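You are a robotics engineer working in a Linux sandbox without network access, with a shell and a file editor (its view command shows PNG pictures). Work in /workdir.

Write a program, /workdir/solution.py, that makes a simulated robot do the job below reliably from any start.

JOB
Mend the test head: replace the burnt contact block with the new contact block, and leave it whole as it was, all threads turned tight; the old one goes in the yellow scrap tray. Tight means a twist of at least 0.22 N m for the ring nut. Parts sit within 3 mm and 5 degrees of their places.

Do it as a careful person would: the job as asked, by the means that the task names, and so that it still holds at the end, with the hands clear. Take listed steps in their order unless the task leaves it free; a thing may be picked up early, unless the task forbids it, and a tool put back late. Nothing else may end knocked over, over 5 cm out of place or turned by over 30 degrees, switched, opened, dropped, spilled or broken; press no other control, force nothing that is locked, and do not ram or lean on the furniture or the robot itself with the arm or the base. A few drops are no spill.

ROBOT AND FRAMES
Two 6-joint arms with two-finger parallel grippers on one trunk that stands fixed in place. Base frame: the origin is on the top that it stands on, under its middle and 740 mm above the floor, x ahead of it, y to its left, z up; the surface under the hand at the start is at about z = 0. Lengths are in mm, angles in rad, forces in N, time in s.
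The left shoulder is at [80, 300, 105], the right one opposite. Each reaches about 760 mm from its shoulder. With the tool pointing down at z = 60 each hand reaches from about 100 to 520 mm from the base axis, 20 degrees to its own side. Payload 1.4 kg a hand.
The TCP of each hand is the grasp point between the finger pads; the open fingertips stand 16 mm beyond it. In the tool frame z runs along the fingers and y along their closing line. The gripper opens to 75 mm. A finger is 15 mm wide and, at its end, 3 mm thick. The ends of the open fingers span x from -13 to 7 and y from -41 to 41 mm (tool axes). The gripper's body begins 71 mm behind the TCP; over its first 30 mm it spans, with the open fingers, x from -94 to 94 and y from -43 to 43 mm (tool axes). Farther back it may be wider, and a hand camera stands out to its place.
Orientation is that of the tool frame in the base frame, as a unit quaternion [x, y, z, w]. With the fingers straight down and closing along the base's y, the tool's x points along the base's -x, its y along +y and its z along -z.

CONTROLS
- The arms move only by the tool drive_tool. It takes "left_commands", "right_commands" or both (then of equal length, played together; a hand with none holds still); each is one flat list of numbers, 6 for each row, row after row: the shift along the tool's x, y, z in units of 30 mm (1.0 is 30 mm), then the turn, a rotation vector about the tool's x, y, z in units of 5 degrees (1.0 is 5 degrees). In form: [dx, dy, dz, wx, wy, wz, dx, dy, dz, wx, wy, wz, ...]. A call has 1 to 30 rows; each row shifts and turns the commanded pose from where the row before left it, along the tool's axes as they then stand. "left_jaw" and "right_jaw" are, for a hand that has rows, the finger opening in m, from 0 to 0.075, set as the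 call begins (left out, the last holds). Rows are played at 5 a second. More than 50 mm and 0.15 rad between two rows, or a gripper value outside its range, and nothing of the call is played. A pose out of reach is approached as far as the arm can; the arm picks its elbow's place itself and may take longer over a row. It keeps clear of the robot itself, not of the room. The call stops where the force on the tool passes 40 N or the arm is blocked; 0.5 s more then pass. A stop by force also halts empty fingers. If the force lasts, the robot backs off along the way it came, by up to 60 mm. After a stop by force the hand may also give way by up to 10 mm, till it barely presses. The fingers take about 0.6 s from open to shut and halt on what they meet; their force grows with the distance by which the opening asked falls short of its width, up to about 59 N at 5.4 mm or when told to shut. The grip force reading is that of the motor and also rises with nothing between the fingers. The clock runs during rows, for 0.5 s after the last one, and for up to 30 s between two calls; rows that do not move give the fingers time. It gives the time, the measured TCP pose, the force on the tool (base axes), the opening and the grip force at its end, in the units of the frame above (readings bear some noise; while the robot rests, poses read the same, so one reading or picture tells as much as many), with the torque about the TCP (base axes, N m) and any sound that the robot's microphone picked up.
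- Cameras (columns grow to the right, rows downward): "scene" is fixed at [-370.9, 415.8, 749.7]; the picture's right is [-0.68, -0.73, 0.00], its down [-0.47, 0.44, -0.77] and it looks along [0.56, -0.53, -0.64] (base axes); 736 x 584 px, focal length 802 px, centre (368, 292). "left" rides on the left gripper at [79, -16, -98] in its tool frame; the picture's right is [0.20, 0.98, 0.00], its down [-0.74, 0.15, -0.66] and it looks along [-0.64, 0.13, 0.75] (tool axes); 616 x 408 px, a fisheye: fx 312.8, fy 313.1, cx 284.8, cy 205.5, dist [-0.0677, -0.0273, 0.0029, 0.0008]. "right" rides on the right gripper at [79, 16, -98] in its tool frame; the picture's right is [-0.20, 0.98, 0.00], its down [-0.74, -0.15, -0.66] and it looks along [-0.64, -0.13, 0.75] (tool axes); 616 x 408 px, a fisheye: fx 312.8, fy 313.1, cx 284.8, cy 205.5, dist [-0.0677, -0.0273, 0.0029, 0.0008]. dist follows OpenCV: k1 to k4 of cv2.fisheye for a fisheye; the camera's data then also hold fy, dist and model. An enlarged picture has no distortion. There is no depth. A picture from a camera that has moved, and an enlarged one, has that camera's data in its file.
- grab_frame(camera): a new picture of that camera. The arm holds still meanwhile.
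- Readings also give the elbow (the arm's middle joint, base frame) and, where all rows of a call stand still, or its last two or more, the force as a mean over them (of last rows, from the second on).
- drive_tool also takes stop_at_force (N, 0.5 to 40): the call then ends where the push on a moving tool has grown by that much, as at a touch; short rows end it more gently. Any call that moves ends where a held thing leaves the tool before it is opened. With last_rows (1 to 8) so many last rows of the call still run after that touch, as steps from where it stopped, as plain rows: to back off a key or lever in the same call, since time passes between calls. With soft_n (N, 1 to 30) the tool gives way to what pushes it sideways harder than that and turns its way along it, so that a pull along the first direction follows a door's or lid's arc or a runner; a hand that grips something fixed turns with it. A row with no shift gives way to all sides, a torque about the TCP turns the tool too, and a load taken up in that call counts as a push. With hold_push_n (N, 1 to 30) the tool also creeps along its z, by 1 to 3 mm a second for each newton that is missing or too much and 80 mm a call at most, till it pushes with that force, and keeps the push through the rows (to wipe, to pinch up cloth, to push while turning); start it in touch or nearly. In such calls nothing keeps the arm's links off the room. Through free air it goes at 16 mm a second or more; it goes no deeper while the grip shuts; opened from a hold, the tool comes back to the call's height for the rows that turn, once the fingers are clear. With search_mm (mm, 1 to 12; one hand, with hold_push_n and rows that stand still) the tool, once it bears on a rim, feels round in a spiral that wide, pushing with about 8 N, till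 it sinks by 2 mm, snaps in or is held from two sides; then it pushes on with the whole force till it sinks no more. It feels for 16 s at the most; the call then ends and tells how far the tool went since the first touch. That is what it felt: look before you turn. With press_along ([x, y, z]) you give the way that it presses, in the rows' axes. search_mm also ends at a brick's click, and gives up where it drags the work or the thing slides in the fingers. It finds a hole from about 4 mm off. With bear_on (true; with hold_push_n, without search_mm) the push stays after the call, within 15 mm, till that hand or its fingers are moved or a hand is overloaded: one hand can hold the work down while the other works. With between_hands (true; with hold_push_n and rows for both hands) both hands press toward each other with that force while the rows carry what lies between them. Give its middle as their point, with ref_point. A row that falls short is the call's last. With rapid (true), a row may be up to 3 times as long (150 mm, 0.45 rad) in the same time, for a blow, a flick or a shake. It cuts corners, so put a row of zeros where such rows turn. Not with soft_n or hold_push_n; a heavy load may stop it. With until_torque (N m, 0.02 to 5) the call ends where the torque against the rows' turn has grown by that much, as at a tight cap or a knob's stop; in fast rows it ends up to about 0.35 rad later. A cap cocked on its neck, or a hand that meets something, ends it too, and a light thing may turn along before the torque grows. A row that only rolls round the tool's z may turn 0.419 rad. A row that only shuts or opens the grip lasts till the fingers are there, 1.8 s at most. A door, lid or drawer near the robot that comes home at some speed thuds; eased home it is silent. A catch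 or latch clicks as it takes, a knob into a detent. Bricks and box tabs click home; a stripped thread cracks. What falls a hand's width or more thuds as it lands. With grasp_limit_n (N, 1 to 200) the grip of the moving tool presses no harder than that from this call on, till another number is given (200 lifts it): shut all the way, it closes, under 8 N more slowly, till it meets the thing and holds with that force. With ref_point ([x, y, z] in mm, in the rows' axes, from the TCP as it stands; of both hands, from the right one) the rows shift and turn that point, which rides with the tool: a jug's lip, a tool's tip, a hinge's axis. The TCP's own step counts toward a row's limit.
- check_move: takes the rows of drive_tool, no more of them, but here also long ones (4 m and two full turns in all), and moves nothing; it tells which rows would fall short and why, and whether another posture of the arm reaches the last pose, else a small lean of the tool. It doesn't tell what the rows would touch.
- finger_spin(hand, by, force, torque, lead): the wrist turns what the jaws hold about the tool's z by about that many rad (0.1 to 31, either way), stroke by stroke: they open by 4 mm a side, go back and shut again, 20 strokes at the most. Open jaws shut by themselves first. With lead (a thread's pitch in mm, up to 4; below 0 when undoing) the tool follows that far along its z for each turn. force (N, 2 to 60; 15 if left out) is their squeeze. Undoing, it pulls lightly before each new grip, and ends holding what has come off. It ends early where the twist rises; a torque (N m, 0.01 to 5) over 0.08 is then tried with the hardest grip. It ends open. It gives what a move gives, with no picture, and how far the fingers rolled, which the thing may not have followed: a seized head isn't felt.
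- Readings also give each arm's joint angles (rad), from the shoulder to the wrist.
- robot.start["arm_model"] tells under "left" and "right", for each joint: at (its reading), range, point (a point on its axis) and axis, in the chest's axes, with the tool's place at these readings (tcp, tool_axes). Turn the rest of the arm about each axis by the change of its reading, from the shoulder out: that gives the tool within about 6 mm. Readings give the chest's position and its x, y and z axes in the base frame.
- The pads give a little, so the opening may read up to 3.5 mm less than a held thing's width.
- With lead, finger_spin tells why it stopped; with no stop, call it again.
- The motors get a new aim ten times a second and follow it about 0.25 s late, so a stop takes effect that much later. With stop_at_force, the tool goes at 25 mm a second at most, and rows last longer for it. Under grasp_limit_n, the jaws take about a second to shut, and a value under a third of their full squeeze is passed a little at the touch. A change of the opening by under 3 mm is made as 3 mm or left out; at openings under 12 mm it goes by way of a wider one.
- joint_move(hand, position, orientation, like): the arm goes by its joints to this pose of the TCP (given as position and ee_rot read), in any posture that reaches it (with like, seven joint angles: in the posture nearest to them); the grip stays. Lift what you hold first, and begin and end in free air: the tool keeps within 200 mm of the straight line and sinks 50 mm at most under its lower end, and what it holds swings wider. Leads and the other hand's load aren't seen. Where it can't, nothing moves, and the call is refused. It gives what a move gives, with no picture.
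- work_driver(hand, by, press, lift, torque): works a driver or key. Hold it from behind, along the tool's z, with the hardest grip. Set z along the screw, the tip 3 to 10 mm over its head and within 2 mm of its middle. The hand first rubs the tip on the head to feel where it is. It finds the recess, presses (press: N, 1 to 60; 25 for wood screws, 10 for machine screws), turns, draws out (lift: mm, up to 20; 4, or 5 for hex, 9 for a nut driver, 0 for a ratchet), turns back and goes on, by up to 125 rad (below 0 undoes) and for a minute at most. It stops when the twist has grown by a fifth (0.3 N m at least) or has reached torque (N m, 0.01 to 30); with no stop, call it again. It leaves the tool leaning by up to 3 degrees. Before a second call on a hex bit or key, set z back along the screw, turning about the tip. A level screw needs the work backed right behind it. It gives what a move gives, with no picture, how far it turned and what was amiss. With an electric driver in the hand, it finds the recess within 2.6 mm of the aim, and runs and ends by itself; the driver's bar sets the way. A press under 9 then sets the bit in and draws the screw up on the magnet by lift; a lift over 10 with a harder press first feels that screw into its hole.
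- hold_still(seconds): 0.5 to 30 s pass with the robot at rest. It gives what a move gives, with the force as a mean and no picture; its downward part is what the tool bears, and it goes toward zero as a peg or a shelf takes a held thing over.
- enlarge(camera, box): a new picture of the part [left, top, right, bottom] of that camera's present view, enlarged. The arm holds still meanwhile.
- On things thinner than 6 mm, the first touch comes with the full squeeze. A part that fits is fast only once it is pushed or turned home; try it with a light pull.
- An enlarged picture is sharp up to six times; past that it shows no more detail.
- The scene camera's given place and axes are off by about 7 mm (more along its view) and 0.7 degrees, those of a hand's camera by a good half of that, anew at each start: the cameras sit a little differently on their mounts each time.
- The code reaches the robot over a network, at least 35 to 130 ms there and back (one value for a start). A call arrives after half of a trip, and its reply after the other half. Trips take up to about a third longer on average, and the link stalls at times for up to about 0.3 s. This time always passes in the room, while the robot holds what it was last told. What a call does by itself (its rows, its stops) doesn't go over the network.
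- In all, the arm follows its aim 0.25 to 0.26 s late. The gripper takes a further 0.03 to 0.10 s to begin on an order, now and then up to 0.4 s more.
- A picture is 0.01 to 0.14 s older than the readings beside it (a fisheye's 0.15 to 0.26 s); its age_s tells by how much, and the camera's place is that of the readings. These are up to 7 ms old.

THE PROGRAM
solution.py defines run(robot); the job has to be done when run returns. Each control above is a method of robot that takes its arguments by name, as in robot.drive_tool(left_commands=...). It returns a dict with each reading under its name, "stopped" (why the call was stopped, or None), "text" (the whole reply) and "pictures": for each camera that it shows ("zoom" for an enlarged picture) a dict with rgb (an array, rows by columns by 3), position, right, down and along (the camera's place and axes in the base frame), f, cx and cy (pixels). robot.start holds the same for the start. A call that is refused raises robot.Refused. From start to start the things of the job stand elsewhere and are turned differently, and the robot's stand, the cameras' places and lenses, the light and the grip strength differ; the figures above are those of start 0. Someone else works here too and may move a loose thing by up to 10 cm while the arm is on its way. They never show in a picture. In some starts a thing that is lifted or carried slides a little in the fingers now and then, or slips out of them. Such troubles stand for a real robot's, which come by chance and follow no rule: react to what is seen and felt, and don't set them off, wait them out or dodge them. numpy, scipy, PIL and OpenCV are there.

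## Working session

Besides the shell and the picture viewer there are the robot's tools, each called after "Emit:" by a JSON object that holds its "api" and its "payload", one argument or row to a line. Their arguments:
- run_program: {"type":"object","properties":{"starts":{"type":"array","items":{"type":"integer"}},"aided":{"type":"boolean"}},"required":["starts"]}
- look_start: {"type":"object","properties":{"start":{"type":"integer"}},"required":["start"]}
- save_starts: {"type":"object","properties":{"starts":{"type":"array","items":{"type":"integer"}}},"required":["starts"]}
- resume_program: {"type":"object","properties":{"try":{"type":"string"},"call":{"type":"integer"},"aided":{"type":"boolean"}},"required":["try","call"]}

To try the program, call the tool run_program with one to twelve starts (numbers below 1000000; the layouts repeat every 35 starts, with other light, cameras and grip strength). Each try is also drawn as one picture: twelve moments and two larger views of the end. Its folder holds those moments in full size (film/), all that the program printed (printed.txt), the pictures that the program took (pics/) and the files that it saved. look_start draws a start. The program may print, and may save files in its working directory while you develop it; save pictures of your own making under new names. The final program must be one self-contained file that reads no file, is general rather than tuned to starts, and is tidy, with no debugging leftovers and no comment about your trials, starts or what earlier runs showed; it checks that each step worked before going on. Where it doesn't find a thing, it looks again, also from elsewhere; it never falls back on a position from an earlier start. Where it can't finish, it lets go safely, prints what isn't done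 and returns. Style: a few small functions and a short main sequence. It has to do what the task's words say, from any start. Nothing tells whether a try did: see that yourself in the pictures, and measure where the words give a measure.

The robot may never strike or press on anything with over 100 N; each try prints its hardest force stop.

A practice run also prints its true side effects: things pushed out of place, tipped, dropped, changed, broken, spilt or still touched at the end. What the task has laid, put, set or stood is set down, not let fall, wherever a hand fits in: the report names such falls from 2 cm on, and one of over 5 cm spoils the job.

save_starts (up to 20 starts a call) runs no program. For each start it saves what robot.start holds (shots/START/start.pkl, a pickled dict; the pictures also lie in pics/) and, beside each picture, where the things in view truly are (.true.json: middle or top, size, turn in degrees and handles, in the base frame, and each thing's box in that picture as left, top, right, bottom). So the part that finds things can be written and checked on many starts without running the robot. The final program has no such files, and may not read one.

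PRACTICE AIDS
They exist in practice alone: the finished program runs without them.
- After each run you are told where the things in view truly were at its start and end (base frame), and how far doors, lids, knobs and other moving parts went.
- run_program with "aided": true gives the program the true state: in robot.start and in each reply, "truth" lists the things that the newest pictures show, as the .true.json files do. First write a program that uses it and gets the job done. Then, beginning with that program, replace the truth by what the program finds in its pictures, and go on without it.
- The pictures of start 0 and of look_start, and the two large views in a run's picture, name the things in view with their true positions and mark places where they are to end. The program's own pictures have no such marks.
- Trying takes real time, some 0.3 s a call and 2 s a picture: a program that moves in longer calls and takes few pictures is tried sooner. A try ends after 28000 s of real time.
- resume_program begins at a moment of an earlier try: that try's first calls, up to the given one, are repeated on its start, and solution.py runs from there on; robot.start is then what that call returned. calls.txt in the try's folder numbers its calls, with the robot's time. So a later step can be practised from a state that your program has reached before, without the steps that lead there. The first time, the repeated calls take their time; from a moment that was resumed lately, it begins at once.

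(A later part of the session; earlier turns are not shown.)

Emit:
{"api": "run_program", "payload": {
  "starts": [0,4,16,21,24,33,34,27,8,13,25,30]
}}

```text
start 0: the program ran to its end; ended at 484 s after 372 calls; force stops 0; side effects: none; picture: runs/023_start0/film.png
truly, at the start (base frame, mm): new contact block middle [186.0, 132.0, 10.0], turned 36.0 degrees; dust hood middle [125.0, -50.0, 66.0], turned -90.0 degrees; yellow scrap tray top [261.0, -320.0, 4.0], turned -129.0 degrees; yellow scrap tray middle [261.0, -320.0, 11.0], turned -129.0 degrees; nest plate middle [405.0, -490.0, 9.0], turned -96.0 degrees; leaflet middle [413.0, 54.0, 133.0], turned -78.0 degrees; antistatic pad middle [105.0, 170.0, 4.0], turned -90.0 degrees
truly, at the end (base frame, mm): new contact block middle [125.0, -50.0, 54.0], turned -90.0 degrees; dust hood middle [124.0, -52.0, 66.0], turned -90.0 degrees; ring nut middle [125.0, -50.0, 53.0], turned -178.0 degrees; burnt contact block middle [263.0, -333.0, 14.0], turned -130.0 degrees; yellow scrap tray top [261.0, -320.0, 4.0], turned -129.0 degrees; yellow scrap tray middle [261.0, -320.0, 11.0], turned -129.0 degrees; nest plate middle [405.0, -490.0, 9.0], turned -96.0 degrees; antistatic pad middle [105.0, 170.0, 4.0], turned -90.0 degrees; leaflet middle [414.0, 28.0, 133.0], turned -77.0 degrees
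, 0.5, 6.9] [-0.21, 0.02, 0.08]
[294 377]   closed 56.6 [ 11.2 133.   68.9] y-0.3 t0.5
[295 381]   roll -129 False [110.  -30.8  77.8] y-38.3 t0.5 [1.8, 0.5, 6.3] [-0.32, 0.04, 0.08]
[300 387]   closed 57.4 [ 10.8 132.8  69.6] y-0.1 t0.6
[301 390]   roll -129 False [109.9 -30.5  78. ] y-37.6 t0.3 [0.3, -2.4, 5.6] [0.2, -0.19, 0.05]
[306 397]   closed 57.4 [ 11.8 133.3  69.8] y-0.3 t0.7
[307 400]   roll -129 False [110.2 -31.2  78.8] y-38.5 t0.6 [2.0, 0.6, 7.2] [-0.43, 0.19, 0.07]
[312 407]   closed 56.6 [ 10.6 133.3  69.5] y-0.1 t0.5
[313 410]   roll -129 False [109.5 -30.4  78.4] y-38.1 t0.3 [1.1, 0.7, 6.4] [-0.38, -0.01, 0.05]
[318 416]   closed 57.0 [ 11.7 134.   71.2] y0.1 t0.8
[319 420]    stop: stopped in row 12 (right hand): the torque grew by the amount asked; the commanded pose is now the measured one
[319 420]   roll -129 True [112.  -32.3  79. ] y-30.9 t1.0 [0.7, 0.2, 0.7] [-0.43, 0.24, -0.06]
[324 426]   closed 57.4 [ 11.9 131.4  70.7] y-41.6 t1.0
[331 435]   tighten True idle 0.07 [111.1 -30.   75.1] y36.7 t0.7 [-0.19, -0.17, 0.47]
[335 439]   head [109.2 -31.3   4.6] y-0.4 t0.0 m0.91 #36 lean [ 2.  -5.2] 
[335 439]  seat ok ring nut [ 0.1 -0.1  0.1] y0.0 t0.0 m0.81 #36
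[335 439] == 8 put on the dust hood (real 719s, checks 38)
[337 442]   travel right [ 258.9 -140.   104.6] y38.3 t0.6 miss [-1.4 -0.3  5. ] cost 0.3 rank 0
[341 443]  grasp dust hood right [ 0.  0. 62.] y60.0 t0.0 21
[344 448]   travel right [ 208.5 -151.8   96.5] y-29.5 t1.2 miss [-0.7 -2.2 -1.5] cost 0.0 rank 0
[346 449]   spot dust hood True [ 211.  -158.     2.9] y-89.9 t1.5 m0.95 #38
[353 458]   closed 20.7 [ 0.3 -0.6 59.8] y59.9 t0.3
[356 463]   travel right [109.4 -33.1 151.4] y59.1 t0.6 miss [-1.   0.6  3. ] cost 1.7 rank 0
[358 464]   grip [ 1.7  0.4 59.9] y59.9 t0.4 m1.00 #39
[358 464]   head [107.  -32.    2.8] y-0.3 t0.0 m0.98 #39 lean [ 1.8 -5.2] held [ 0.5 -0.8 88.7] y-0.6 t0.6
[361 468]   grip [ 1.5  0.4 59.8] y59.9 t0.3 m0.99 #40
[361 468]   head [107.3 -31.7   3.5] y-0.2 t0.0 m0.95 #40 lean [ 2.2 -5.3] held [ 1.7  1.7 78.3] y0.8 t0.8
[364 471]   grip [ 1.5  0.5 59.9] y59.9 t0.3 m0.98 #41
[364 471]   head [106.9 -31.7   3.4] y-0.2 t0.0 m0.95 #41 lean [ 2.1 -5.3] held [-0.5 -0.8 62.7] y0.1 t0.3
[365 474]   lower True [106.7 -33.8  37.2] y-0.3 t0.3 [-0.3, -1.2, -1.5]
[369 478]   head [106.7 -31.9   3.2] y-0.2 t0.0 m0.94 #42 lean [ 2.2 -5.2] 
[369 478]  seat ok dust hood [-1.1 -2.3 -0.1] y-0.0 t0.5 m0.86 #42
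The test head is mended.
[372 484] end real 790s cpu 11s

start 4: the program ran to its end; ended at 675 s after 508 calls; force stops 0; side effects: none; picture: runs/023_start4/film.png
truly, at the start (base frame, mm): new contact block middle [58.0, 115.0, 10.0], turned -30.0 degrees; dust hood middle [175.0, 200.0, 66.0], turned -90.0 degrees; yellow scrap tray top [218.0, -66.0, 4.0], turned -69.0 degrees; nest plate middle [455.0, -240.0, 9.0], turned -95.0 degrees; leaflet middle [430.0, 196.0, 133.0], turned -87.0 degrees; antistatic pad middle [155.0, 420.0, 4.0], turned -90.0 degrees; yellow scrap tray middle [218.0, -66.0, 11.0], turned -69.0 degrees
truly, at the end (base frame, mm): new contact block middle [175.0, 201.0, 54.0], turned -91.0 degrees; guide plate middle [209.0, 232.0, 45.0], turned -47.0 degrees; dust hood middle [239.0, 496.0, 32.0], turned 0.0 degrees; ring nut middle [239.0, 341.0, 16.0], turned 124.0 degrees; antistatic pad middle [155.0, 420.0, 4.0], turned -90.0 degrees; leaflet middle [430.0, 196.0, 133.0], turned -87.0 degrees; nest plate middle [455.0, -240.0, 9.0], turned -95.0 degrees; yellow scrap tray middle [218.0, -66.0, 11.0], turned -69.0 degrees
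2.4] y59.3 t1.6
[443 588]   grip [-4.2 -1.6 27.5] y-164.9 t17.0 m0.41 #66
[443 588]   head [171.2 198.3  -1.8] y0.4 t0.0 m0.90 #66 lean [-3.2 -0.2] held [ 0.9  0.9 69.2] y60.4 t7.4
[446 592]   grip [-4.3 -1.8 27. ] y-165.0 t17.6 m0.43 #67
[446 592]   head [170.2 200.1  -1.5] y0.5 t0.0 m0.90 #67 lean [-3.1 -0.1] held [-0.3 -3.8 68.8] y59.6 t1.4
[449 596]   grip [-4.3 -1.8 27. ] y-165.0 t17.6 m0.36 #68
[449 596] TROUBLE the ring nut is not where it should be in the hand
Trying again: the ring nut is not where it should be in the hand.
[451 600]   travel left [240.8 333.   61. ] y-75.2 t17.3 miss [ 5.1  1.2 -8.5] cost 3.5 rank 0
[453 601]   grip [-4.3 -1.8 27. ] y-165.0 t17.6 m0.00 #69
[455 604]   lower True [239.3 341.2   2.8] y90.1 t0.1 [-0.5, 0.6, 0.7]
[459 612]   travel left [243.8 343.8  97.2] y72.3 t1.1 miss [3.9 3.6 3.6] cost 1.9 rank 0
[466 619]   travel left [237.5 314.7  96.1] y64.1 t0.6 miss [2.6 1.3 2.6] cost 2.2 rank 0
[470 620]  grasp ring nut left [ 0.  0. 30.] y-150.0 t0.0 58
[473 627]   travel left [248.  315.6  64.2] y-58.8 t0.3 miss [ 0.3  1.6 -1.2] cost 0.0 rank 0
[475 628]   spot ring nut True [246.7 315.1  -1.1] y90.1 t2.3 m0.55 #73
[482 636]   closed 56.8 [-0.4  0.9 28.2] y-150.0 t0.4
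[485 641]   travel left [171.3 200.  114.3] y-104.6 t0.7 miss [-0.  -2.1  3.6] cost 2.3 rank 0
[487 642]   grip [-2.7 -1.8 27.6] y-150.0 t9.1 m0.56 #74
[487 642]   head [171.7 197.3  -0.9] y-0.3 t0.0 m0.86 #74 lean [-3.  -0.2] held [-0.2  1.6 87.3] y45.6 t9.0
[490 645]   grip [-2.2 -1.5 28.3] y-150.0 t9.2 m0.44 #75
[490 645]   head [170.9 199.2  -1. ] y0.3 t0.0 m0.85 #75 lean [-3.1 -0.1] held [-1.2 -1.9 68.7] y44.4 t0.7
[493 649]   grip [-2.3 -1.6 28.3] y-150.0 t9.6 m0.41 #76
[493 649]   head [170.8 199.4  -1. ] y0.3 t0.0 m0.83 #76 lean [-3.  -0.1] held [ 0.7 -1.2 59.2] y44.9 t0.6
[494 651]   lower True [170.8 199.2  57.9] y45.3 t0.4 [-0.6, 0.6, -0.2]
[495 652]   lower True [171.3 201.2  56.9] y45.3 t0.1 [-1.4, 0.6, -0.8]
[496 654]   lower True [170.6 200.2  52.2] y45.2 t0.1 [0.6, 0.4, -0.8]
[497 655] TROUBLE the ring nut sticks on its way down
Trying again: the ring nut sticks on its way down.
Stopped: the ring nut could not be brought to its place. Not done: put on the ring nut, put on the dust hood.
[500 664]   travel left [239.  343.1  75.1] y89.7 t9.4 miss [-0.1 -0.7  2.8] cost 3.6 rank 0
[502 666]   grip [-2.7 -2.6 27. ] y-150.0 t12.2 m0.57 #77
[504 669]   lower True [240.4 339.3   6.6] y-119.9 t0.4 [0.4, -0.5, -0.1]
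[508 675] end real 1095s cpu 15s

start 16: the program ran to its end; ended at 263 s after 218 calls; force stops 0; side effects: none; picture: runs/023_start16/film.png
truly, at the start (base frame, mm): new contact block middle [12.0, 100.0, 10.0], turned 53.0 degrees; dust hood middle [175.0, -100.0, 66.0], turned -90.0 degrees; yellow scrap tray top [256.0, -282.0, 4.0], turned -128.0 degrees; yellow scrap tray middle [256.0, -282.0, 11.0], turned -128.0 degrees; leaflet middle [455.0, -138.0, 133.0], turned -93.0 degrees; nest plate middle [455.0, -540.0, 9.0], turned -95.0 degrees; antistatic pad middle [155.0, 120.0, 4.0], turned -90.0 degrees
truly, at the end (base frame, mm): new contact block middle [12.0, 100.0, 10.0], turned 53.0 degrees; guide plate middle [204.0, 49.0, 6.0], turned -122.0 degrees; dust hood middle [285.0, -432.0, 32.0], turned 58.0 degrees; ring nut middle [187.0, -528.0, 16.0], turned 0.0 degrees; burnt contact block middle [257.0, -282.0, 14.0], turned 112.0 degrees; yellow scrap tray top [256.0, -282.0, 4.0], turned -128.0 degrees; yellow scrap tray middle [256.0, -282.0, 11.0], turned -128.0 degrees; nest plate middle [455.0, -540.0, 9.0], turned -95.0 degrees; antistatic pad middle [155.0, 120.0, 4.0], turned -90.0 degrees; leaflet middle [455.0, -138.0, 133.0], turned -93.0 degrees
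[ 0.5 -1.  17.2] y89.8 t0.2
[139 196]   travel right [ 243.8 -274.    83.4] y-60.1 t0.8 miss [-1.1 -1.6  2.2] cost 0.3 rank 0
[141 197]   grip [-0.2 -3.6 18.5] y89.7 t1.3 m0.98 #16
[141 197]   spot scrap tray True [ 256.7 -288.3   -2.6] y54.2 t2.5 m0.85 #16
[143 199]   travel right [ 255.2 -284.7   65.8] y-66.1 t2.8 miss [-0.6  1.1  0.8] cost 0.3 rank 0
[145 200]   grip [-0.1 -3.6 18.5] y89.8 t1.2 m0.97 #17
[147 203]   lower True [ 254.9 -285.4    3. ] y-156.0 t2.9 [0.3, 0.6, -0.1]
[152 208]   spot burnt contact block True [ 254.2 -286.7    1.6] y-155.9 t1.3 m0.94 #18
[152 208] == 5 put on the new contact block (real 313s, checks 19)
[156 218]   travel left [ -5.4 107.6 121.9] y-28.2 t0.1 miss [-1.5  1.9  1.9] cost 8.0 rank 0
[158 219] TROUBLE no hand can take the new contact block
Trying again: no hand can take the new contact block.
[161 226]   travel left [ 72.8 109.3 117.3] y-164.3 t0.2 miss [-0.8  3.2 -2.7] cost 10.9 rank 1
[166 227] TROUBLE no hand can take the new contact block
Trying again: no hand can take the new contact block.
[169 230]   travel left [ 72.  105.1 120.3] y-164.8 t0.2 miss [-0.8 -0.8  0.3] cost 11.0 rank 1
[174 231] TROUBLE no hand can take the new contact block
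Trying again: no hand can take the new contact block.
[177 235]   travel left [ 72.  104.9 119.9] y-164.8 t0.0 miss [-0.2 -1.  -0.1] cost 11.0 rank 1
[182 236] TROUBLE no hand can take the new contact block
Trying again: no hand can take the new contact block.
[185 239]   travel left [ 71.4 104.9 120.2] y-164.9 t0.0 miss [ 0.  -0.7  0.2] cost 11.0 rank 1
[190 240] TROUBLE no hand can take the new contact block
Trying again: no hand can take the new contact block.
[193 244]   travel left [ 71.3 104.9 120.2] y-164.9 t0.0 miss [-0.2 -0.9  0.2] cost 11.0 rank 1
[198 245] TROUBLE no hand can take the new contact block
Trying again: no hand can take the new contact block.
[201 248]   travel left [ 70.7 105.2 120.1] y-165.1 t0.1 miss [ 0.2 -0.4  0.1] cost 11.1 rank 1
[206 249] TROUBLE no hand can take the new contact block
Trying again: no hand can take the new contact block.
[209 252]   travel left [ 70.6 105.2 120.1] y-165.1 t0.0 miss [ 0.  -0.6  0.1] cost 11.1 rank 1
[214 254] TROUBLE no hand can take the new contact block
Trying again: no hand can take the new contact block.
Stopped: the new contact block could not be brought to its place. Not done: put on the new contact block, put on the guide plate, put on the ring nut, put on the dust hood.
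[218 263] end real 397s cpu 9s

start 21: the program ran to its end; ended at 500 s after 384 calls; force stops 0; side effects: none; picture: runs/023_start21/film.png
truly, at the start (base frame, mm): new contact block middle [98.0, -59.0, 10.0], turned 179.0 degrees; dust hood middle [175.0, -200.0, 66.0], turned -90.0 degrees; yellow scrap tray top [147.0, -487.0, 4.0], turned -78.0 degrees; leaflet middle [466.0, -146.0, 133.0], turned -85.0 degrees; yellow scrap tray middle [147.0, -487.0, 11.0], turned -78.0 degrees; antistatic pad middle [155.0, 20.0, 4.0], turned -90.0 degrees; nest plate middle [455.0, -640.0, 9.0], turned -95.0 degrees
truly, at the end (base frame, mm): new contact block middle [175.0, -200.0, 54.0], turned -90.0 degrees; dust hood middle [176.0, -200.0, 66.0], turned -89.0 degrees; ring nut middle [175.0, -200.0, 53.0], turned -2.0 degrees; burnt contact block middle [145.0, -485.0, 14.0], turned 42.0 degrees; yellow scrap tray top [147.0, -487.0, 4.0], turned -78.0 degrees; yellow scrap tray middle [147.0, -487.0, 11.0], turned -78.0 degrees; nest plate middle [455.0, -640.0, 9.0], turned -95.0 degrees; leaflet middle [466.0, -146.0, 133.0], turned -85.0 degrees; antistatic pad middle [155.0, 20.0, 4.0], turned -90.0 degrees
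r as the arm can': "row 1 (row 1: the arm would meet the robot's body; short by 9.0 mm and 0.052 rad)"}
[316 403]    odd drive_tool {'right hand out of reach, approached as far as the arm can': "row 1 (row 1: the arm would meet the robot's body; short by 10.0 mm and 0.052 rad)"}
[321 409]   closed 57.2 [ -63.  -155.9   73.4] y137.0 t0.5
[322 413]   roll -226 False [ 173.2 -196.4   69.5] y-87.5 t1.4 [-3.9, -0.8, 4.6] [-0.03, -0.64, 0.08]
[327 421]   closed 57.2 [ -62.3 -156.6   72.6] y136.9 t1.1
[328 425]   roll -226 False [ 173.1 -195.4   68.9] y-87.1 t1.0 [-3.1, -0.6, 5.1] [-0.02, -0.5, 0.03]
[334 433]   closed 57.2 [ -63.2 -155.7   73. ] y137.2 t0.9
[335 437]    stop: stopped in row 19 (right hand): the torque grew by the amount asked; the commanded pose is now the measured one
[335 437]   roll -226 True [ 172.4 -198.    69.8] y-54.3 t1.3 [-1.8, 1.8, -0.8] [-0.04, -0.27, -0.34]
[340 443]   closed 56.9 [ -61.7 -155.6   72.2] y63.4 t0.9
[343 447]   tighten True idle 0.03 [ 181.4 -195.1   71.3] y59.8 t0.3 [-0.05, -0.11, 0.43]
[347 450]   head [ 180.1 -200.     0.6] y3.7 t0.0 m0.94 #44 lean [ 0.  -0.2] 
[347 450]  seat ok ring nut [ 0.4 -0.3 -0.6] y0.0 t0.4 m0.77 #44
[347 450] == 8 put on the dust hood (real 736s, checks 46)
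[349 456]   travel right [ 279.5 -399.6  101.3] y-24.2 t0.4 miss [-1.1 -0.3  5.7] cost 0.4 rank 0
[353 457]  grasp dust hood right [ 0.  0. 62.] y105.0 t0.0 21
[356 461]   travel right [ 284.6 -402.6   94.1] y-75.3 t1.3 miss [-0.5 -2.  -0.8] cost 0.0 rank 0
[358 462]   spot dust hood True [ 278.3 -403.3   -2.1] y179.6 t2.2 m0.84 #46
[364 469]   closed 20.5 [ 0.   0.4 60.9] y105.1 t0.0
[368 479]   travel right [ 182.1 -199.7  149.1] y108.2 t0.8 miss [-0.7  1.9  3.6] cost 2.2 rank 0
[370 480]   grip [-1.4  0.7 61.1] y105.1 t0.4 m0.99 #47
[370 480]   head [ 181.  -196.4    0.5] y4.0 t0.0 m0.89 #47 lean [ 0.4 -0. ] held [ 3.8 -4.8 87.5] y-0.9 t1.6
[373 483]   grip [-1.4  0.6 60.6] y105.1 t0.5 m1.00 #48
[373 483]   head [ 181.1 -195.7    0.8] y4.0 t0.0 m0.91 #48 lean [ 0.5 -0.2] held [-3.9 -1.9 73.6] y0.9 t0.8
[376 487]   grip [-1.5  0.5 60.9] y105.1 t0.6 m0.99 #49
[376 487]   head [ 181.6 -196.4    0.9] y3.7 t0.0 m0.93 #49 lean [ 0.4 -0.3] held [-1.4  0.7 63.6] y-0.1 t0.4
[377 489]   lower True [ 181.  -195.8   34.3] y3.6 t0.2 [-0.1, 0.1, 0.2]
[381 493]   head [ 180.8 -196.     1. ] y3.9 t0.0 m0.93 #50 lean [ 0.3 -0.2] 
[381 493]  seat ok dust hood [ 0.5 -0.1 -0.5] y0.0 t0.5 m0.83 #50
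The test head is mended.
[384 500] end real 811s cpu 13s

start 24: the program ran to its end; ended at 391 s after 587 calls; force stops 0; side effects: none; picture: runs/023_start24/film.png
truly, at the start (base frame, mm): new contact block middle [34.0, -78.0, 10.0], turned -150.0 degrees; dust hood middle [175.0, -200.0, 66.0], turned -90.0 degrees; yellow scrap tray top [189.0, -502.0, 4.0], turned -71.0 degrees; leaflet middle [470.0, -276.0, 133.0], turned -72.0 degrees; yellow scrap tray middle [189.0, -502.0, 11.0], turned -71.0 degrees; antistatic pad middle [155.0, 20.0, 4.0], turned -90.0 degrees; nest plate middle [455.0, -640.0, 9.0], turned -95.0 degrees
truly, at the end (base frame, mm): new contact block middle [90.0, -234.0, 10.0], turned 31.0 degrees; guide plate middle [18.0, -563.0, 6.0], turned -1.0 degrees; dust hood middle [281.0, -342.0, 32.0], turned -120.0 degrees; ring nut middle [239.0, -18.0, 16.0], turned 104.0 degrees; burnt contact block middle [186.0, -503.0, 14.0], turned 48.0 degrees; yellow scrap tray top [189.0, -502.0, 4.0], turned -71.0 degrees; yellow scrap tray middle [189.0, -502.0, 11.0], turned -71.0 degrees; leaflet middle [470.0, -276.0, 133.0], turned -72.0 degrees; nest plate middle [455.0, -640.0, 9.0], turned -95.0 degrees; antistatic pad middle [155.0, 20.0, 4.0], turned -90.0 degrees
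d [ 0.7  1.  64.8] y1.0 t2.0
[223 294]   grip [-0.7 -3.9 20.6] y92.0 t5.6 m0.51 #30
[223 294]   head [ 176.6 -200.8   -1. ] y0.2 t0.0 m0.90 #30 lean [0.2 1.1] held [-1.1 -1.4 64.9] y1.5 t1.0
[226 297]   grip [-0.4 -4.3 20.5] y91.9 t5.6 m0.53 #31
[226 297]   head [ 176.3 -200.7   -1. ] y0.1 t0.0 m0.89 #31 lean [0.2 1.1] held [ 0.4  0.6 64.9] y-0.1 t0.1
[229 301]   grip [-0.5 -4.  20.6] y92.1 t5.6 m0.50 #32
[229 301]   head [ 176.6 -201.    -0.9] y0.1 t0.0 m0.88 #32 lean [0.2 1.1] held [-1.3 -0.1 65. ] y-0.1 t0.5
[232 305]   grip [-0.2 -3.9 20.4] y92.0 t5.6 m0.51 #33
[232 305]   head [ 176.2 -200.6   -0.9] y0.2 t0.0 m0.87 #33 lean [0.2 1.2] held [ 0.6  0.  64.3] y0.2 t0.0
[235 309]   grip [-0.3 -3.9 20.1] y92.0 t5.6 m0.53 #34
[235 309]   head [ 176.3 -200.8   -1. ] y0.2 t0.0 m0.88 #34 lean [0.2 1.1] held [ 0.7 -0.  64.4] y-0.1 t0.3
[238 313]   grip [-0.4 -4.1 20.4] y92.1 t5.8 m0.54 #35
[238 313]   head [ 176.6 -200.7   -0.9] y0.0 t0.0 m0.87 #35 lean [0.2 1.1] held [-0.1 -0.9 65.2] y-0.1 t0.3
[241 316]   grip [-0.5 -3.9 20.1] y92.2 t5.6 m0.54 #36
[241 316]   head [ 176.8 -201.3   -0.6] y-0.0 t0.0 m0.90 #36 lean [0.3 1.2] held [-0.1  1.1 65.1] y0.2 t0.3
[242 318]    stop: stopped in row 6 (right hand): the held thing left the tool; the commanded pose is now the measured one
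[242 318] TROUBLE the new contact block has left the fingers
Trying again: the new contact block has left the fingers.
[245 324]   travel right [ 179.3 -200.4   94.8] y-19.6 t0.3 miss [ 1.6 -2.5  0.4] cost 3.2 rank 0
[247 325] TROUBLE no hand can take the new contact block
Trying again: no hand can take the new contact block.
[398 327] TROUBLE no way was found
[403 344]   travel right [ 213.7 -171.6   96.4] y40.8 t0.3 miss [0.3 0.8 2. ] cost 1.3 rank 0
[407 350]   travel right [ 113.2 -101.5   94. ] y151.0 t0.5 miss [ 2.4  0.8 -0.4] cost 6.1 rank 0
[409 351] TROUBLE no hand can take the new contact block
Trying again: no hand can take the new contact block.
[571 353] TROUBLE no way was found
[577 374]   travel right [ 216.9 -171.7   95.4] y39.8 t0.5 miss [2.7 2.9 1.1] cost 1.3 rank 0
[581 381]   travel right [ 114.5 -101.8   93.4] y150.9 t0.4 miss [ 1.1  1.1 -1. ] cost 6.1 rank 0
[583 382] TROUBLE no hand can take the new contact block
Trying again: no hand can take the new contact block.
Stopped: the new contact block could not be brought to its place. Not done: put on the new contact block, put on the guide plate, put on the ring nut, put on the dust hood.
[587 391] end real 713s cpu 12s

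start 33: the program ran to its end; ended at 448 s after 966 calls; force stops 0; side effects: none; picture: runs/023_start33/film.png
truly, at the start (base frame, mm): new contact block middle [9.0, 174.0, 18.0], turned 6.0 degrees; dust hood middle [125.0, 50.0, 66.0], turned -90.0 degrees; yellow scrap tray top [133.0, -136.0, 4.0], turned -90.0 degrees; nest plate middle [405.0, -390.0, 9.0], turned -95.0 degrees; leaflet middle [441.0, 39.0, 133.0], turned -72.0 degrees; yellow scrap tray middle [133.0, -136.0, 11.0], turned -90.0 degrees
truly, at the end (base frame, mm): new contact block middle [9.0, 174.0, 18.0], turned 6.0 degrees; guide plate middle [253.0, -48.0, 6.0], turned -178.0 degrees; dust hood middle [321.0, 341.0, 32.0], turned 2.0 degrees; ring nut middle [257.0, 463.0, 16.0], turned 34.0 degrees; burnt contact block middle [136.0, -139.0, 14.0], turned 29.0 degrees; yellow scrap tray top [133.0, -136.0, 4.0], turned -90.0 degrees; nest plate middle [405.0, -390.0, 9.0], turned -95.0 degrees; yellow scrap tray middle [133.0, -136.0, 11.0], turned -90.0 degrees; antistatic pad middle [-23.0, 151.0, 4.0], turned -123.0 degrees; leaflet middle [441.0, 39.0, 133.0], turned -72.0 degrees
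t by 27.0 mm and 0.087 rad)"}
[273 275]    odd drive_tool {'left hand out of reach, approached as far as the arm can': "row 1 (row 1: the arm would meet the robot's body; short by 9.0 mm and 0.035 rad)"}
[274 276]    odd drive_tool {'left hand out of reach, approached as far as the arm can': "row 1 (row 1: the arm would meet the robot's body; short by 9.0 mm and 0.035 rad)"}
[276 279] TROUBLE the fingers did not close on the new contact block
Trying again: the fingers did not close on the new contact block.
[316 287]    odd drive_tool {'left hand out of reach, approached as far as the arm can': "row 1 (row 1: the arm would meet the robot's body; short by 3.0 mm and 0.0 rad)"}
[316 287]   travel left [ 25.8 179.2  60.8] y-86.7 t5.3 miss [  5.4  -7.7 -36.4] cost 7.6 rank 7
[424 288] TROUBLE the left arm did not get out of the way
Trying again: the left arm did not get out of the way.
[463 311]    odd drive_tool {'left hand out of reach, approached as far as the arm can': "row 1 (row 1: the arm would meet the robot's body; short by 6.0 mm and 0.0 rad)"}
[463 311]   travel left [ 25.8 177.9  61.5] y-86.7 t5.2 miss [  5.9  -6.7 -35.8] cost 7.6 rank 7
[556 327] TROUBLE no hand can take the new contact block
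Trying again: no hand can take the new contact block.
[558 337]   travel left [ 18.8 186.9  96.6] y-8.2 t0.2 miss [-3.8 -3.9 -1.3] cost 6.1 rank 0
[638 348] TROUBLE no hand can take the new contact block
Trying again: no hand can take the new contact block.
[640 360]   travel left [ 23.2 186.   99.5] y-9.4 t0.2 miss [ 3.1 -1.   1.6] cost 6.2 rank 0
[721 374] TROUBLE no hand can take the new contact block
Trying again: no hand can take the new contact block.
[723 384]   travel left [ 22.6 187.5  98.4] y-9.4 t0.4 miss [ 2.7 -2.4  0.5] cost 6.2 rank 0
[802 395] TROUBLE no hand can take the new contact block
Trying again: no hand can take the new contact block.
[804 407]   travel left [ 23.  186.2  98.5] y-9.5 t0.6 miss [ 3.2 -0.9  0.6] cost 6.2 rank 0
[883 419] TROUBLE no hand can take the new contact block
Trying again: no hand can take the new contact block.
[885 430]   travel left [ 21.6 186.7  99.7] y-9.5 t0.1 miss [ 2.2 -1.5  1.8] cost 6.2 rank 0
[966 444] TROUBLE no hand can take the new contact block
Trying again: no hand can take the new contact block.
Stopped: the new contact block could not be brought to its place. Not done: put on the new contact block, put on the guide plate, put on the ring nut, put on the dust hood.
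[966 444] end real 949s cpu 15s

start 34: the program ran to its end; ended at 511 s after 351 calls; force stops 0; side effects: none; picture: runs/023_start34/film.png
truly, at the start (base frame, mm): new contact block middle [49.0, 487.0, 14.0], turned 112.0 degrees; dust hood middle [175.0, 200.0, 66.0], turned -90.0 degrees; yellow scrap tray top [206.0, -29.0, 4.0], turned -110.0 degrees; nest plate middle [455.0, -240.0, 9.0], turned -95.0 degrees; leaflet middle [444.0, 265.0, 133.0], turned -91.0 degrees; antistatic pad middle [67.0, 432.0, 4.0], turned -60.0 degrees; yellow scrap tray middle [206.0, -29.0, 11.0], turned -110.0 degrees
truly, at the end (base frame, mm): dust hood middle [174.0, 201.0, 66.0], turned -90.0 degrees; ring nut middle [175.0, 200.0, 53.0], turned 127.0 degrees; burnt contact block middle [206.0, -26.0, 14.0], turned 10.0 degrees; yellow scrap tray top [206.0, -29.0, 4.0], turned -110.0 degrees; antistatic pad middle [67.0, 431.0, 4.0], turned -60.0 degrees; leaflet middle [444.0, 265.0, 133.0], turned -91.0 degrees; nest plate middle [455.0, -240.0, 9.0], turned -95.0 degrees; yellow scrap tray middle [206.0, -29.0, 11.0], turned -110.0 degrees
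9 t0.2 [-0.3, -1.5, 4.9] [0.44, 0.27, 0.04]
[274 389]   closed 57.0 [-181.4  -28.2   71.4] y25.3 t1.0
[275 396]   roll -249 False [177.  207.7  68.4] y-163.6 t0.3 [0.7, -1.6, 3.2] [0.25, 0.23, 0.04]
[281 405]   closed 56.7 [-179.9  -27.4   71.6] y25.5 t0.9
[282 410]   roll -250 False [175.  207.   67.9] y-163.4 t0.9 [0.0, -1.5, 4.5] [0.16, 0.17, 0.04]
[288 419]   closed 56.4 [-180.  -28.   71.] y25.3 t1.1
[289 425]   roll -249 False [176.  207.4  67.3] y-163.4 t1.1 [0.4, -3.4, 4.0] [0.7, 0.3, 0.04]
[295 434]   closed 56.4 [-180.6  -27.8   70.6] y25.3 t0.9
[296 440]   roll -249 False [175.7 207.6  67.3] y-163.7 t0.8 [-1.5, -0.1, 1.8] [-0.27, -0.23, 0.06]
[302 448]   closed 56.4 [-180.5  -28.    70.6] y25.3 t1.1
[303 450]    stop: stopped in row 4 (left hand): the torque grew by the amount asked; the commanded pose is now the measured one
[303 450]   roll -249 True [179.  207.3  69.3] y54.8 t0.3 [1.2, -0.2, -0.5] [-0.12, -0.1, -0.09]
[307 455]   closed 56.7 [-182.9  -30.4   70.9] y-76.3 t1.8
[310 459]   tighten True idle 0.04 [177.5 204.8  68.7] y-19.7 t1.1 [-0.13, 0.1, 0.43]
[314 463]   head [176.5 205.5  -0.3] y0.8 t0.0 m0.95 #38 lean [0.  2.1] 
[314 463]  seat ok ring nut [ 0.   0.3 -0.1] y0.0 t0.2 m0.79 #38
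[314 463] == 8 put on the dust hood (real 727s, checks 36)
[316 467]   travel left [220.3 499.7  99.8] y51.4 t0.9 miss [-0.2  0.3  5.1] cost 0.4 rank 0
[320 468]  grasp dust hood left [ 0.  0. 62.] y30.0 t0.0 21
[323 473]   travel left [222.5 499.3  95.4] y119.3 t0.7 miss [-1.8  2.6 -1. ] cost 0.0 rank 0
[325 474]   spot dust hood True [218.3 501.   -1.4] y90.2 t1.6 m0.95 #40
[332 483]   closed 20.7 [ 0.2  0.4 61.1] y30.1 t0.2
[335 490]   travel left [178.  204.9 145.6] y30.9 t1.3 miss [0.6 1.5 0.8] cost 3.0 rank 0
[337 492]   grip [ 1.7  0.8 61.3] y30.1 t0.1 m1.00 #41
[337 492]   head [175.9 205.1  -2.2] y0.7 t0.0 m0.97 #41 lean [0.2 2.1] held [ 1.  -0.2 86.5] y0.0 t1.1
[340 495]   grip [ 1.7  1.1 60.9] y30.1 t0.1 m0.99 #42
[340 495]   head [176.4 204.8  -1.4] y0.8 t0.0 m0.95 #42 lean [-0.1  2.2] held [-2.8  2.8 75.6] y-0.2 t0.7
[343 499]   grip [ 1.6  0.8 60.9] y30.1 t0.3 m0.97 #43
[343 499]   head [176.7 204.6  -1.1] y1.0 t0.0 m0.97 #43 lean [-0.   2.4] held [ 0.1 -0.9 61.9] y0.1 t0.2
[344 501]   lower True [176.  204.7  32.4] y1.0 t0.3 [0.2, 0.0, 0.3]
[348 505]   head [176.3 205.2  -1.2] y1.0 t0.0 m0.98 #44 lean [-0.1  2.3] 
[348 505]  seat ok dust hood [-0.9  0.4 -0.1] y-0.0 t0.3 m0.90 #44
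The test head is mended.
[351 510] end real 795s cpu 11s

start 27: the program ran to its end; ended at 530 s after 402 calls; force stops 0; side effects: none; picture: runs/023_start27/film.png
truly, at the start (base frame, mm): new contact block middle [97.0, 133.0, 10.0], turned 121.0 degrees; dust hood middle [175.0, 0.0, 66.0], turned -90.0 degrees; yellow scrap tray top [177.0, -191.0, 4.0], turned -75.0 degrees; yellow scrap tray middle [177.0, -191.0, 11.0], turned -75.0 degrees; nest plate middle [455.0, -440.0, 9.0], turned -95.0 degrees; leaflet middle [482.0, -117.0, 133.0], turned -103.0 degrees; antistatic pad middle [155.0, 220.0, 4.0], turned -90.0 degrees
truly, at the end (base frame, mm): new contact block middle [175.0, 0.0, 54.0], turned -90.0 degrees; guide plate middle [175.0, 0.0, 62.0], turned -90.0 degrees; dust hood middle [174.0, 0.0, 66.0], turned -90.0 degrees; ring nut middle [175.0, 0.0, 53.0], turned -4.0 degrees; burnt contact block middle [176.0, -192.0, 14.0], turned 134.0 degrees; yellow scrap tray top [177.0, -191.0, 4.0], turned -75.0 degrees; nest plate middle [455.0, -440.0, 9.0], turned -95.0 degrees; antistatic pad middle [155.0, 220.0, 4.0], turned -90.0 degrees; yellow scrap tray middle [177.0, -191.0, 11.0], turned -75.0 degrees; leaflet middle [482.0, -117.0, 133.0], turned -103.0 degrees
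5] y-17.5 t0.3 [-0.6, -2.8, -1.3]
[327 411]   strokes [-49.8 190.8]
[328 416]   roll -155 False [172.5  -0.3  74.8] y-52.1 t0.8 [0.9, -1.0, 4.1] [0.16, -0.11, 0.03]
[332 422]   closed 57.1 [-107.9   94.4   73.2] y-171.1 t0.9
[333 428]   roll -241 False [173.2  -0.7  74.2] y-52.6 t0.7 [3.1, 2.7, 5.0] [-0.63, 0.38, 0.03]
[339 436]   closed 56.8 [-108.9   94.4   75.3] y-171.6 t0.7
[340 441]   roll -240 False [173.3  -1.   75.7] y-52.6 t0.8 [4.1, 3.2, 5.7] [-0.84, 0.55, 0.05]
[344 448]   closed 56.8 [-108.2   93.8   73.1] y-171.5 t0.7
[345 454]   roll -241 False [173.3  -1.   72.6] y-52.2 t1.1 [2.2, 2.4, 5.1] [-0.45, 0.24, 0.03]
[351 462]   closed 57.1 [-109.3   94.1   75.2] y-171.5 t0.8
[352 467]    stop: stopped in row 19 (right hand): the torque grew by the amount asked; the commanded pose is now the measured one
[352 467]   roll -241 True [174.3  -0.6  75.1] y-17.8 t1.4 [-1.8, -1.9, 0.0] [0.01, -0.02, -0.19]
[358 474]   closed 57.1 [-109.5   96.3   73.9] y91.1 t1.2
[362 479]   tighten True idle 0.03 [170.4  -3.   72.6] y85.6 t0.4 [0.01, 0.05, 0.46]
[366 482]   head [171.2  -2.1   3.7] y-2.5 t0.0 m0.93 #55 lean [ 3.8 -0.6] 
[366 482]  seat ok ring nut [-0.1  0.2 -0.3] y-0.0 t0.1 m0.84 #55
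[366 482] == 8 put on the dust hood (real 786s, checks 44)
[368 488]   travel right [ 295.6 -418.5  101.8] y-26.5 t0.3 miss [-4.2  1.6  3.1] cost 0.4 rank 0
[372 489]  grasp dust hood right [ 0.  0. 62.] y0.0 t0.0 21
[375 494]   travel right [ 300.7 -416.4   94.1] y-119.9 t2.0 miss [-1.7 -0.9 -2.4] cost 0.0 rank 0
[377 495]   spot dust hood True [ 297.7 -422.3    1.7] y-120.2 t2.3 m0.80 #57
[383 503]   closed 20.6 [ 0.7 -0.4 60.4] y0.0 t0.3
[386 509]   travel right [171.1  -4.6 146.4] y-2.7 t1.2 miss [-0.7  2.1 -1.7] cost 0.9 rank 0
[388 510]   grip [ 2.6 -0.2 60.1] y0.0 t0.7 m1.00 #58
[388 510]   head [172.4  -0.8   4.1] y-2.3 t0.0 m0.86 #58 lean [ 2.5 -0.6] held [-3.7 -4.6 82.4] y-0.4 t1.0
[391 514]   grip [ 2.8 -0.7 59.9] y0.0 t0.6 m0.94 #59
[391 514]   head [172.8   0.4   4.1] y-2.2 t0.0 m0.93 #59 lean [ 3.2 -0.5] held [ 1.   0.8 77.6] y0.3 t0.8
[394 517]   grip [ 2.2 -0.6 60.1] y0.0 t0.7 m0.94 #60
[394 517]   head [173.1   0.5   4.3] y-2.3 t0.0 m0.92 #60 lean [ 3.2 -0.5] held [-0.9 -0.2 62.4] y0.1 t0.4
[395 520]   lower True [171.3   0.5  38.8] y-2.2 t0.4 [-0.4, 0.4, 0.4]
[399 524]   head [172.6  -0.1   4.6] y-2.3 t0.0 m0.92 #61 lean [ 3.2 -0.5] 
[399 524]  seat ok dust hood [-1.  -0.3  0.2] y0.0 t0.0 m0.77 #61
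The test head is mended.
[402 530] end real 850s cpu 14s

start 8: the program ran to its end; ended at 462 s after 344 calls; force stops 0; side effects: none; picture: runs/023_start8/film.png
truly, at the start (base frame, mm): new contact block middle [179.0, -82.0, 10.0], turned -50.0 degrees; dust hood middle [175.0, -200.0, 66.0], turned -90.0 degrees; leaflet middle [487.0, -282.0, 133.0], turned -98.0 degrees; antistatic pad middle [155.0, 20.0, 4.0], turned -90.0 degrees; yellow scrap tray middle [141.0, -484.0, 11.0], turned -122.0 degrees; nest plate middle [455.0, -640.0, 9.0], turned -95.0 degrees
truly, at the end (base frame, mm): dust hood middle [174.0, -200.0, 66.0], turned -87.0 degrees; burnt contact block middle [137.0, -481.0, 14.0], turned -90.0 degrees; yellow scrap tray top [141.0, -484.0, 4.0], turned -122.0 degrees; yellow scrap tray middle [141.0, -484.0, 11.0], turned -122.0 degrees; leaflet middle [487.0, -282.0, 133.0], turned -98.0 degrees; nest plate middle [455.0, -640.0, 9.0], turned -95.0 degrees
as the arm can': "row 1 (row 1: the arm would meet the robot's body; short by 6.0 mm and 0.035 rad)"}
[281 380]    odd drive_tool {'right hand out of reach, approached as far as the arm can': "row 1 (row 1: the arm would meet the robot's body; short by 7.0 mm and 0.035 rad)"}
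[282 381]    odd drive_tool {'right hand out of reach, approached as far as the arm can': "row 1 (row 1: the arm would meet the robot's body; short by 7.0 mm and 0.035 rad)"}
[285 385]   closed 56.9 [ 109.4 -170.    77.9] y-44.4 t2.5
[286 390]   roll -218 False [ 171.3 -186.6   73.4] y-82.2 t1.1 [-0.3, -0.9, 4.6] [-0.04, 0.04, 0.03]
[290 397]   closed 57.3 [ 110.  -169.8   78.2] y-43.8 t2.5
[291 400]    stop: stopped in row 9 (right hand): the torque grew by the amount asked; the commanded pose is now the measured one
[291 400]   roll -218 True [ 167.1 -193.7   70.2] y50.7 t0.7 [0.0, 0.1, 0.3] [-0.1, -0.06, -0.04]
[296 405]   closed 56.9 [ 110.6 -170.3   78.4] y-114.5 t3.0
[304 415]   tighten True idle 0.05 [ 171.  -191.    71.7] y51.3 t0.6 [0.16, 0.41, 0.43]
[308 418]   head [ 171.1 -190.    -0.1] y0.8 t0.0 m0.96 #37 lean [ 2.1 -3.1] 
[308 418]  seat ok ring nut [-0.6  1.2 -0.2] y0.0 t1.2 m0.79 #37
[308 418] == 8 put on the dust hood (real 670s, checks 38)
[310 421]   travel right [ 323.  -205.8  102.7] y20.4 t1.3 miss [1.2 4.6 7.7] cost 0.3 rank 0
[314 422]  grasp dust hood right [ 0.  0. 62.] y-30.0 t0.0 21
[317 427]   travel right [ 322.  -201.5   91.3] y89.3 t0.9 miss [ 1.8 -0.7 -3.8] cost 0.0 rank 0
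[319 428]   spot dust hood True [ 319.6 -199.7   -1.5] y120.2 t0.9 m0.91 #39
[325 436]   closed 20.7 [ 0.9  0.2 60.1] y-29.6 t0.2
[328 443]   travel right [ 175.6 -190.1  147.8] y-28.1 t0.9 miss [ 3.4 -1.5  3.7] cost 1.8 rank 0
[330 444]   grip [ 1.1 -0.6 60.6] y-29.6 t0.3 m0.99 #40
[330 444]   head [ 173.3 -192.8    0.9] y1.0 t0.0 m0.97 #40 lean [ 1.1 -2.9] held [ 1.4  4.7 86.3] y0.4 t1.4
[333 447]   grip [ 1.1 -0.4 60.3] y-29.6 t0.4 m0.90 #41
[333 447]   head [ 172.7 -192.6    1.1] y1.0 t0.0 m0.96 #41 lean [ 0.9 -3. ] held [-1.5 -0.  76.2] y-0.6 t0.6
[336 451]   grip [ 1.2 -0.2 60.2] y-29.6 t0.3 m0.84 #42
[336 451]   head [ 172.4 -192.     1.4] y1.2 t0.0 m0.96 #42 lean [ 0.8 -2.9] held [-0.  -0.5 60.8] y-0.1 t0.1
[337 453]   lower True [ 171.5 -192.9   35.4] y1.0 t0.2 [-0.1, -0.9, 0.5]
[341 457]   head [ 172.4 -192.3    1.4] y1.1 t0.0 m0.97 #43 lean [ 1. -3.] 
[341 457]  seat ok dust hood [-0.9  0.2 -0. ] y0.0 t0.6 m0.80 #43
The test head is mended.
[344 462] end real 736s cpu 11s

start 13: the program ran to its end; ended at 453 s after 338 calls; force stops 0; side effects: none; picture: runs/023_start13/film.png
truly, at the start (base frame, mm): new contact block middle [292.0, 0.0, 10.0], turned 90.0 degrees; dust hood middle [175.0, 0.0, 66.0], turned -90.0 degrees; yellow scrap tray top [253.0, -268.0, 4.0], turned -90.0 degrees; yellow scrap tray middle [253.0, -268.0, 11.0], turned -90.0 degrees; nest plate middle [455.0, -440.0, 9.0], turned -95.0 degrees; antistatic pad middle [155.0, 220.0, 4.0], turned -90.0 degrees; leaflet middle [460.0, -2.0, 133.0], turned -87.0 degrees
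truly, at the end (base frame, mm): dust hood middle [174.0, 1.0, 66.0], turned -90.0 degrees; ring nut middle [175.0, 0.0, 53.0], turned -177.0 degrees; burnt contact block middle [252.0, -270.0, 14.0], turned 121.0 degrees; yellow scrap tray top [253.0, -268.0, 4.0], turned -90.0 degrees; yellow scrap tray middle [253.0, -268.0, 11.0], turned -90.0 degrees; nest plate middle [455.0, -440.0, 9.0], turned -95.0 degrees; antistatic pad middle [155.0, 220.0, 4.0], turned -90.0 degrees
0.7 [-0.1, 1.3, 4.2] [-0.4, 0.02, 0.02]
[261 340]   closed 57.0 [112.  279.5  79. ] y-128.1 t2.3
[262 346]   roll -241 False [170.3  -5.5  69.6] y171.6 t1.0 [0.8, 0.3, 5.3] [-0.16, 0.16, 0.05]
[268 354]   closed 57.4 [112.2 280.4  80.4] y-128.1 t2.3
[269 359]   roll -241 False [172.2  -6.1  72.2] y171.1 t0.9 [-0.8, -0.6, 4.8] [0.02, 0.04, 0.05]
[275 367]   closed 57.4 [111.7 279.7  79.9] y-128.0 t2.2
[276 373]   roll -241 False [170.8  -6.1  71.1] y171.6 t0.7 [0.4, -2.0, 5.3] [0.19, 0.13, 0.03]
[282 381]   closed 56.6 [111.4 280.2  80.7] y-128.1 t2.4
[283 386]   roll -241 False [172.4  -6.   72.4] y171.2 t1.0 [0.7, -2.0, 5.9] [0.37, 0.26, 0.04]
[289 394]   closed 57.0 [112.1 280.3  80.2] y-128.3 t2.0
[290 396]    stop: stopped in row 5 (left hand): the torque grew by the amount asked; the commanded pose is now the measured one
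[290 396]   roll -241 True [170.5  -7.6  73. ] y12.9 t0.9 [1.1, -2.3, 2.2] [0.3, 0.05, -0.09]
[294 400]   closed 57.0 [114.2 279.   78.9] y134.1 t1.7
[298 405]   tighten True idle 0.04 [168.8  -6.8  72.6] y-52.0 t0.1 [-0.1, 0.14, 0.44]
[302 409]   head [169.7  -6.3   2.5] y1.5 t0.0 m0.94 #38 lean [-0.2 -2.3] 
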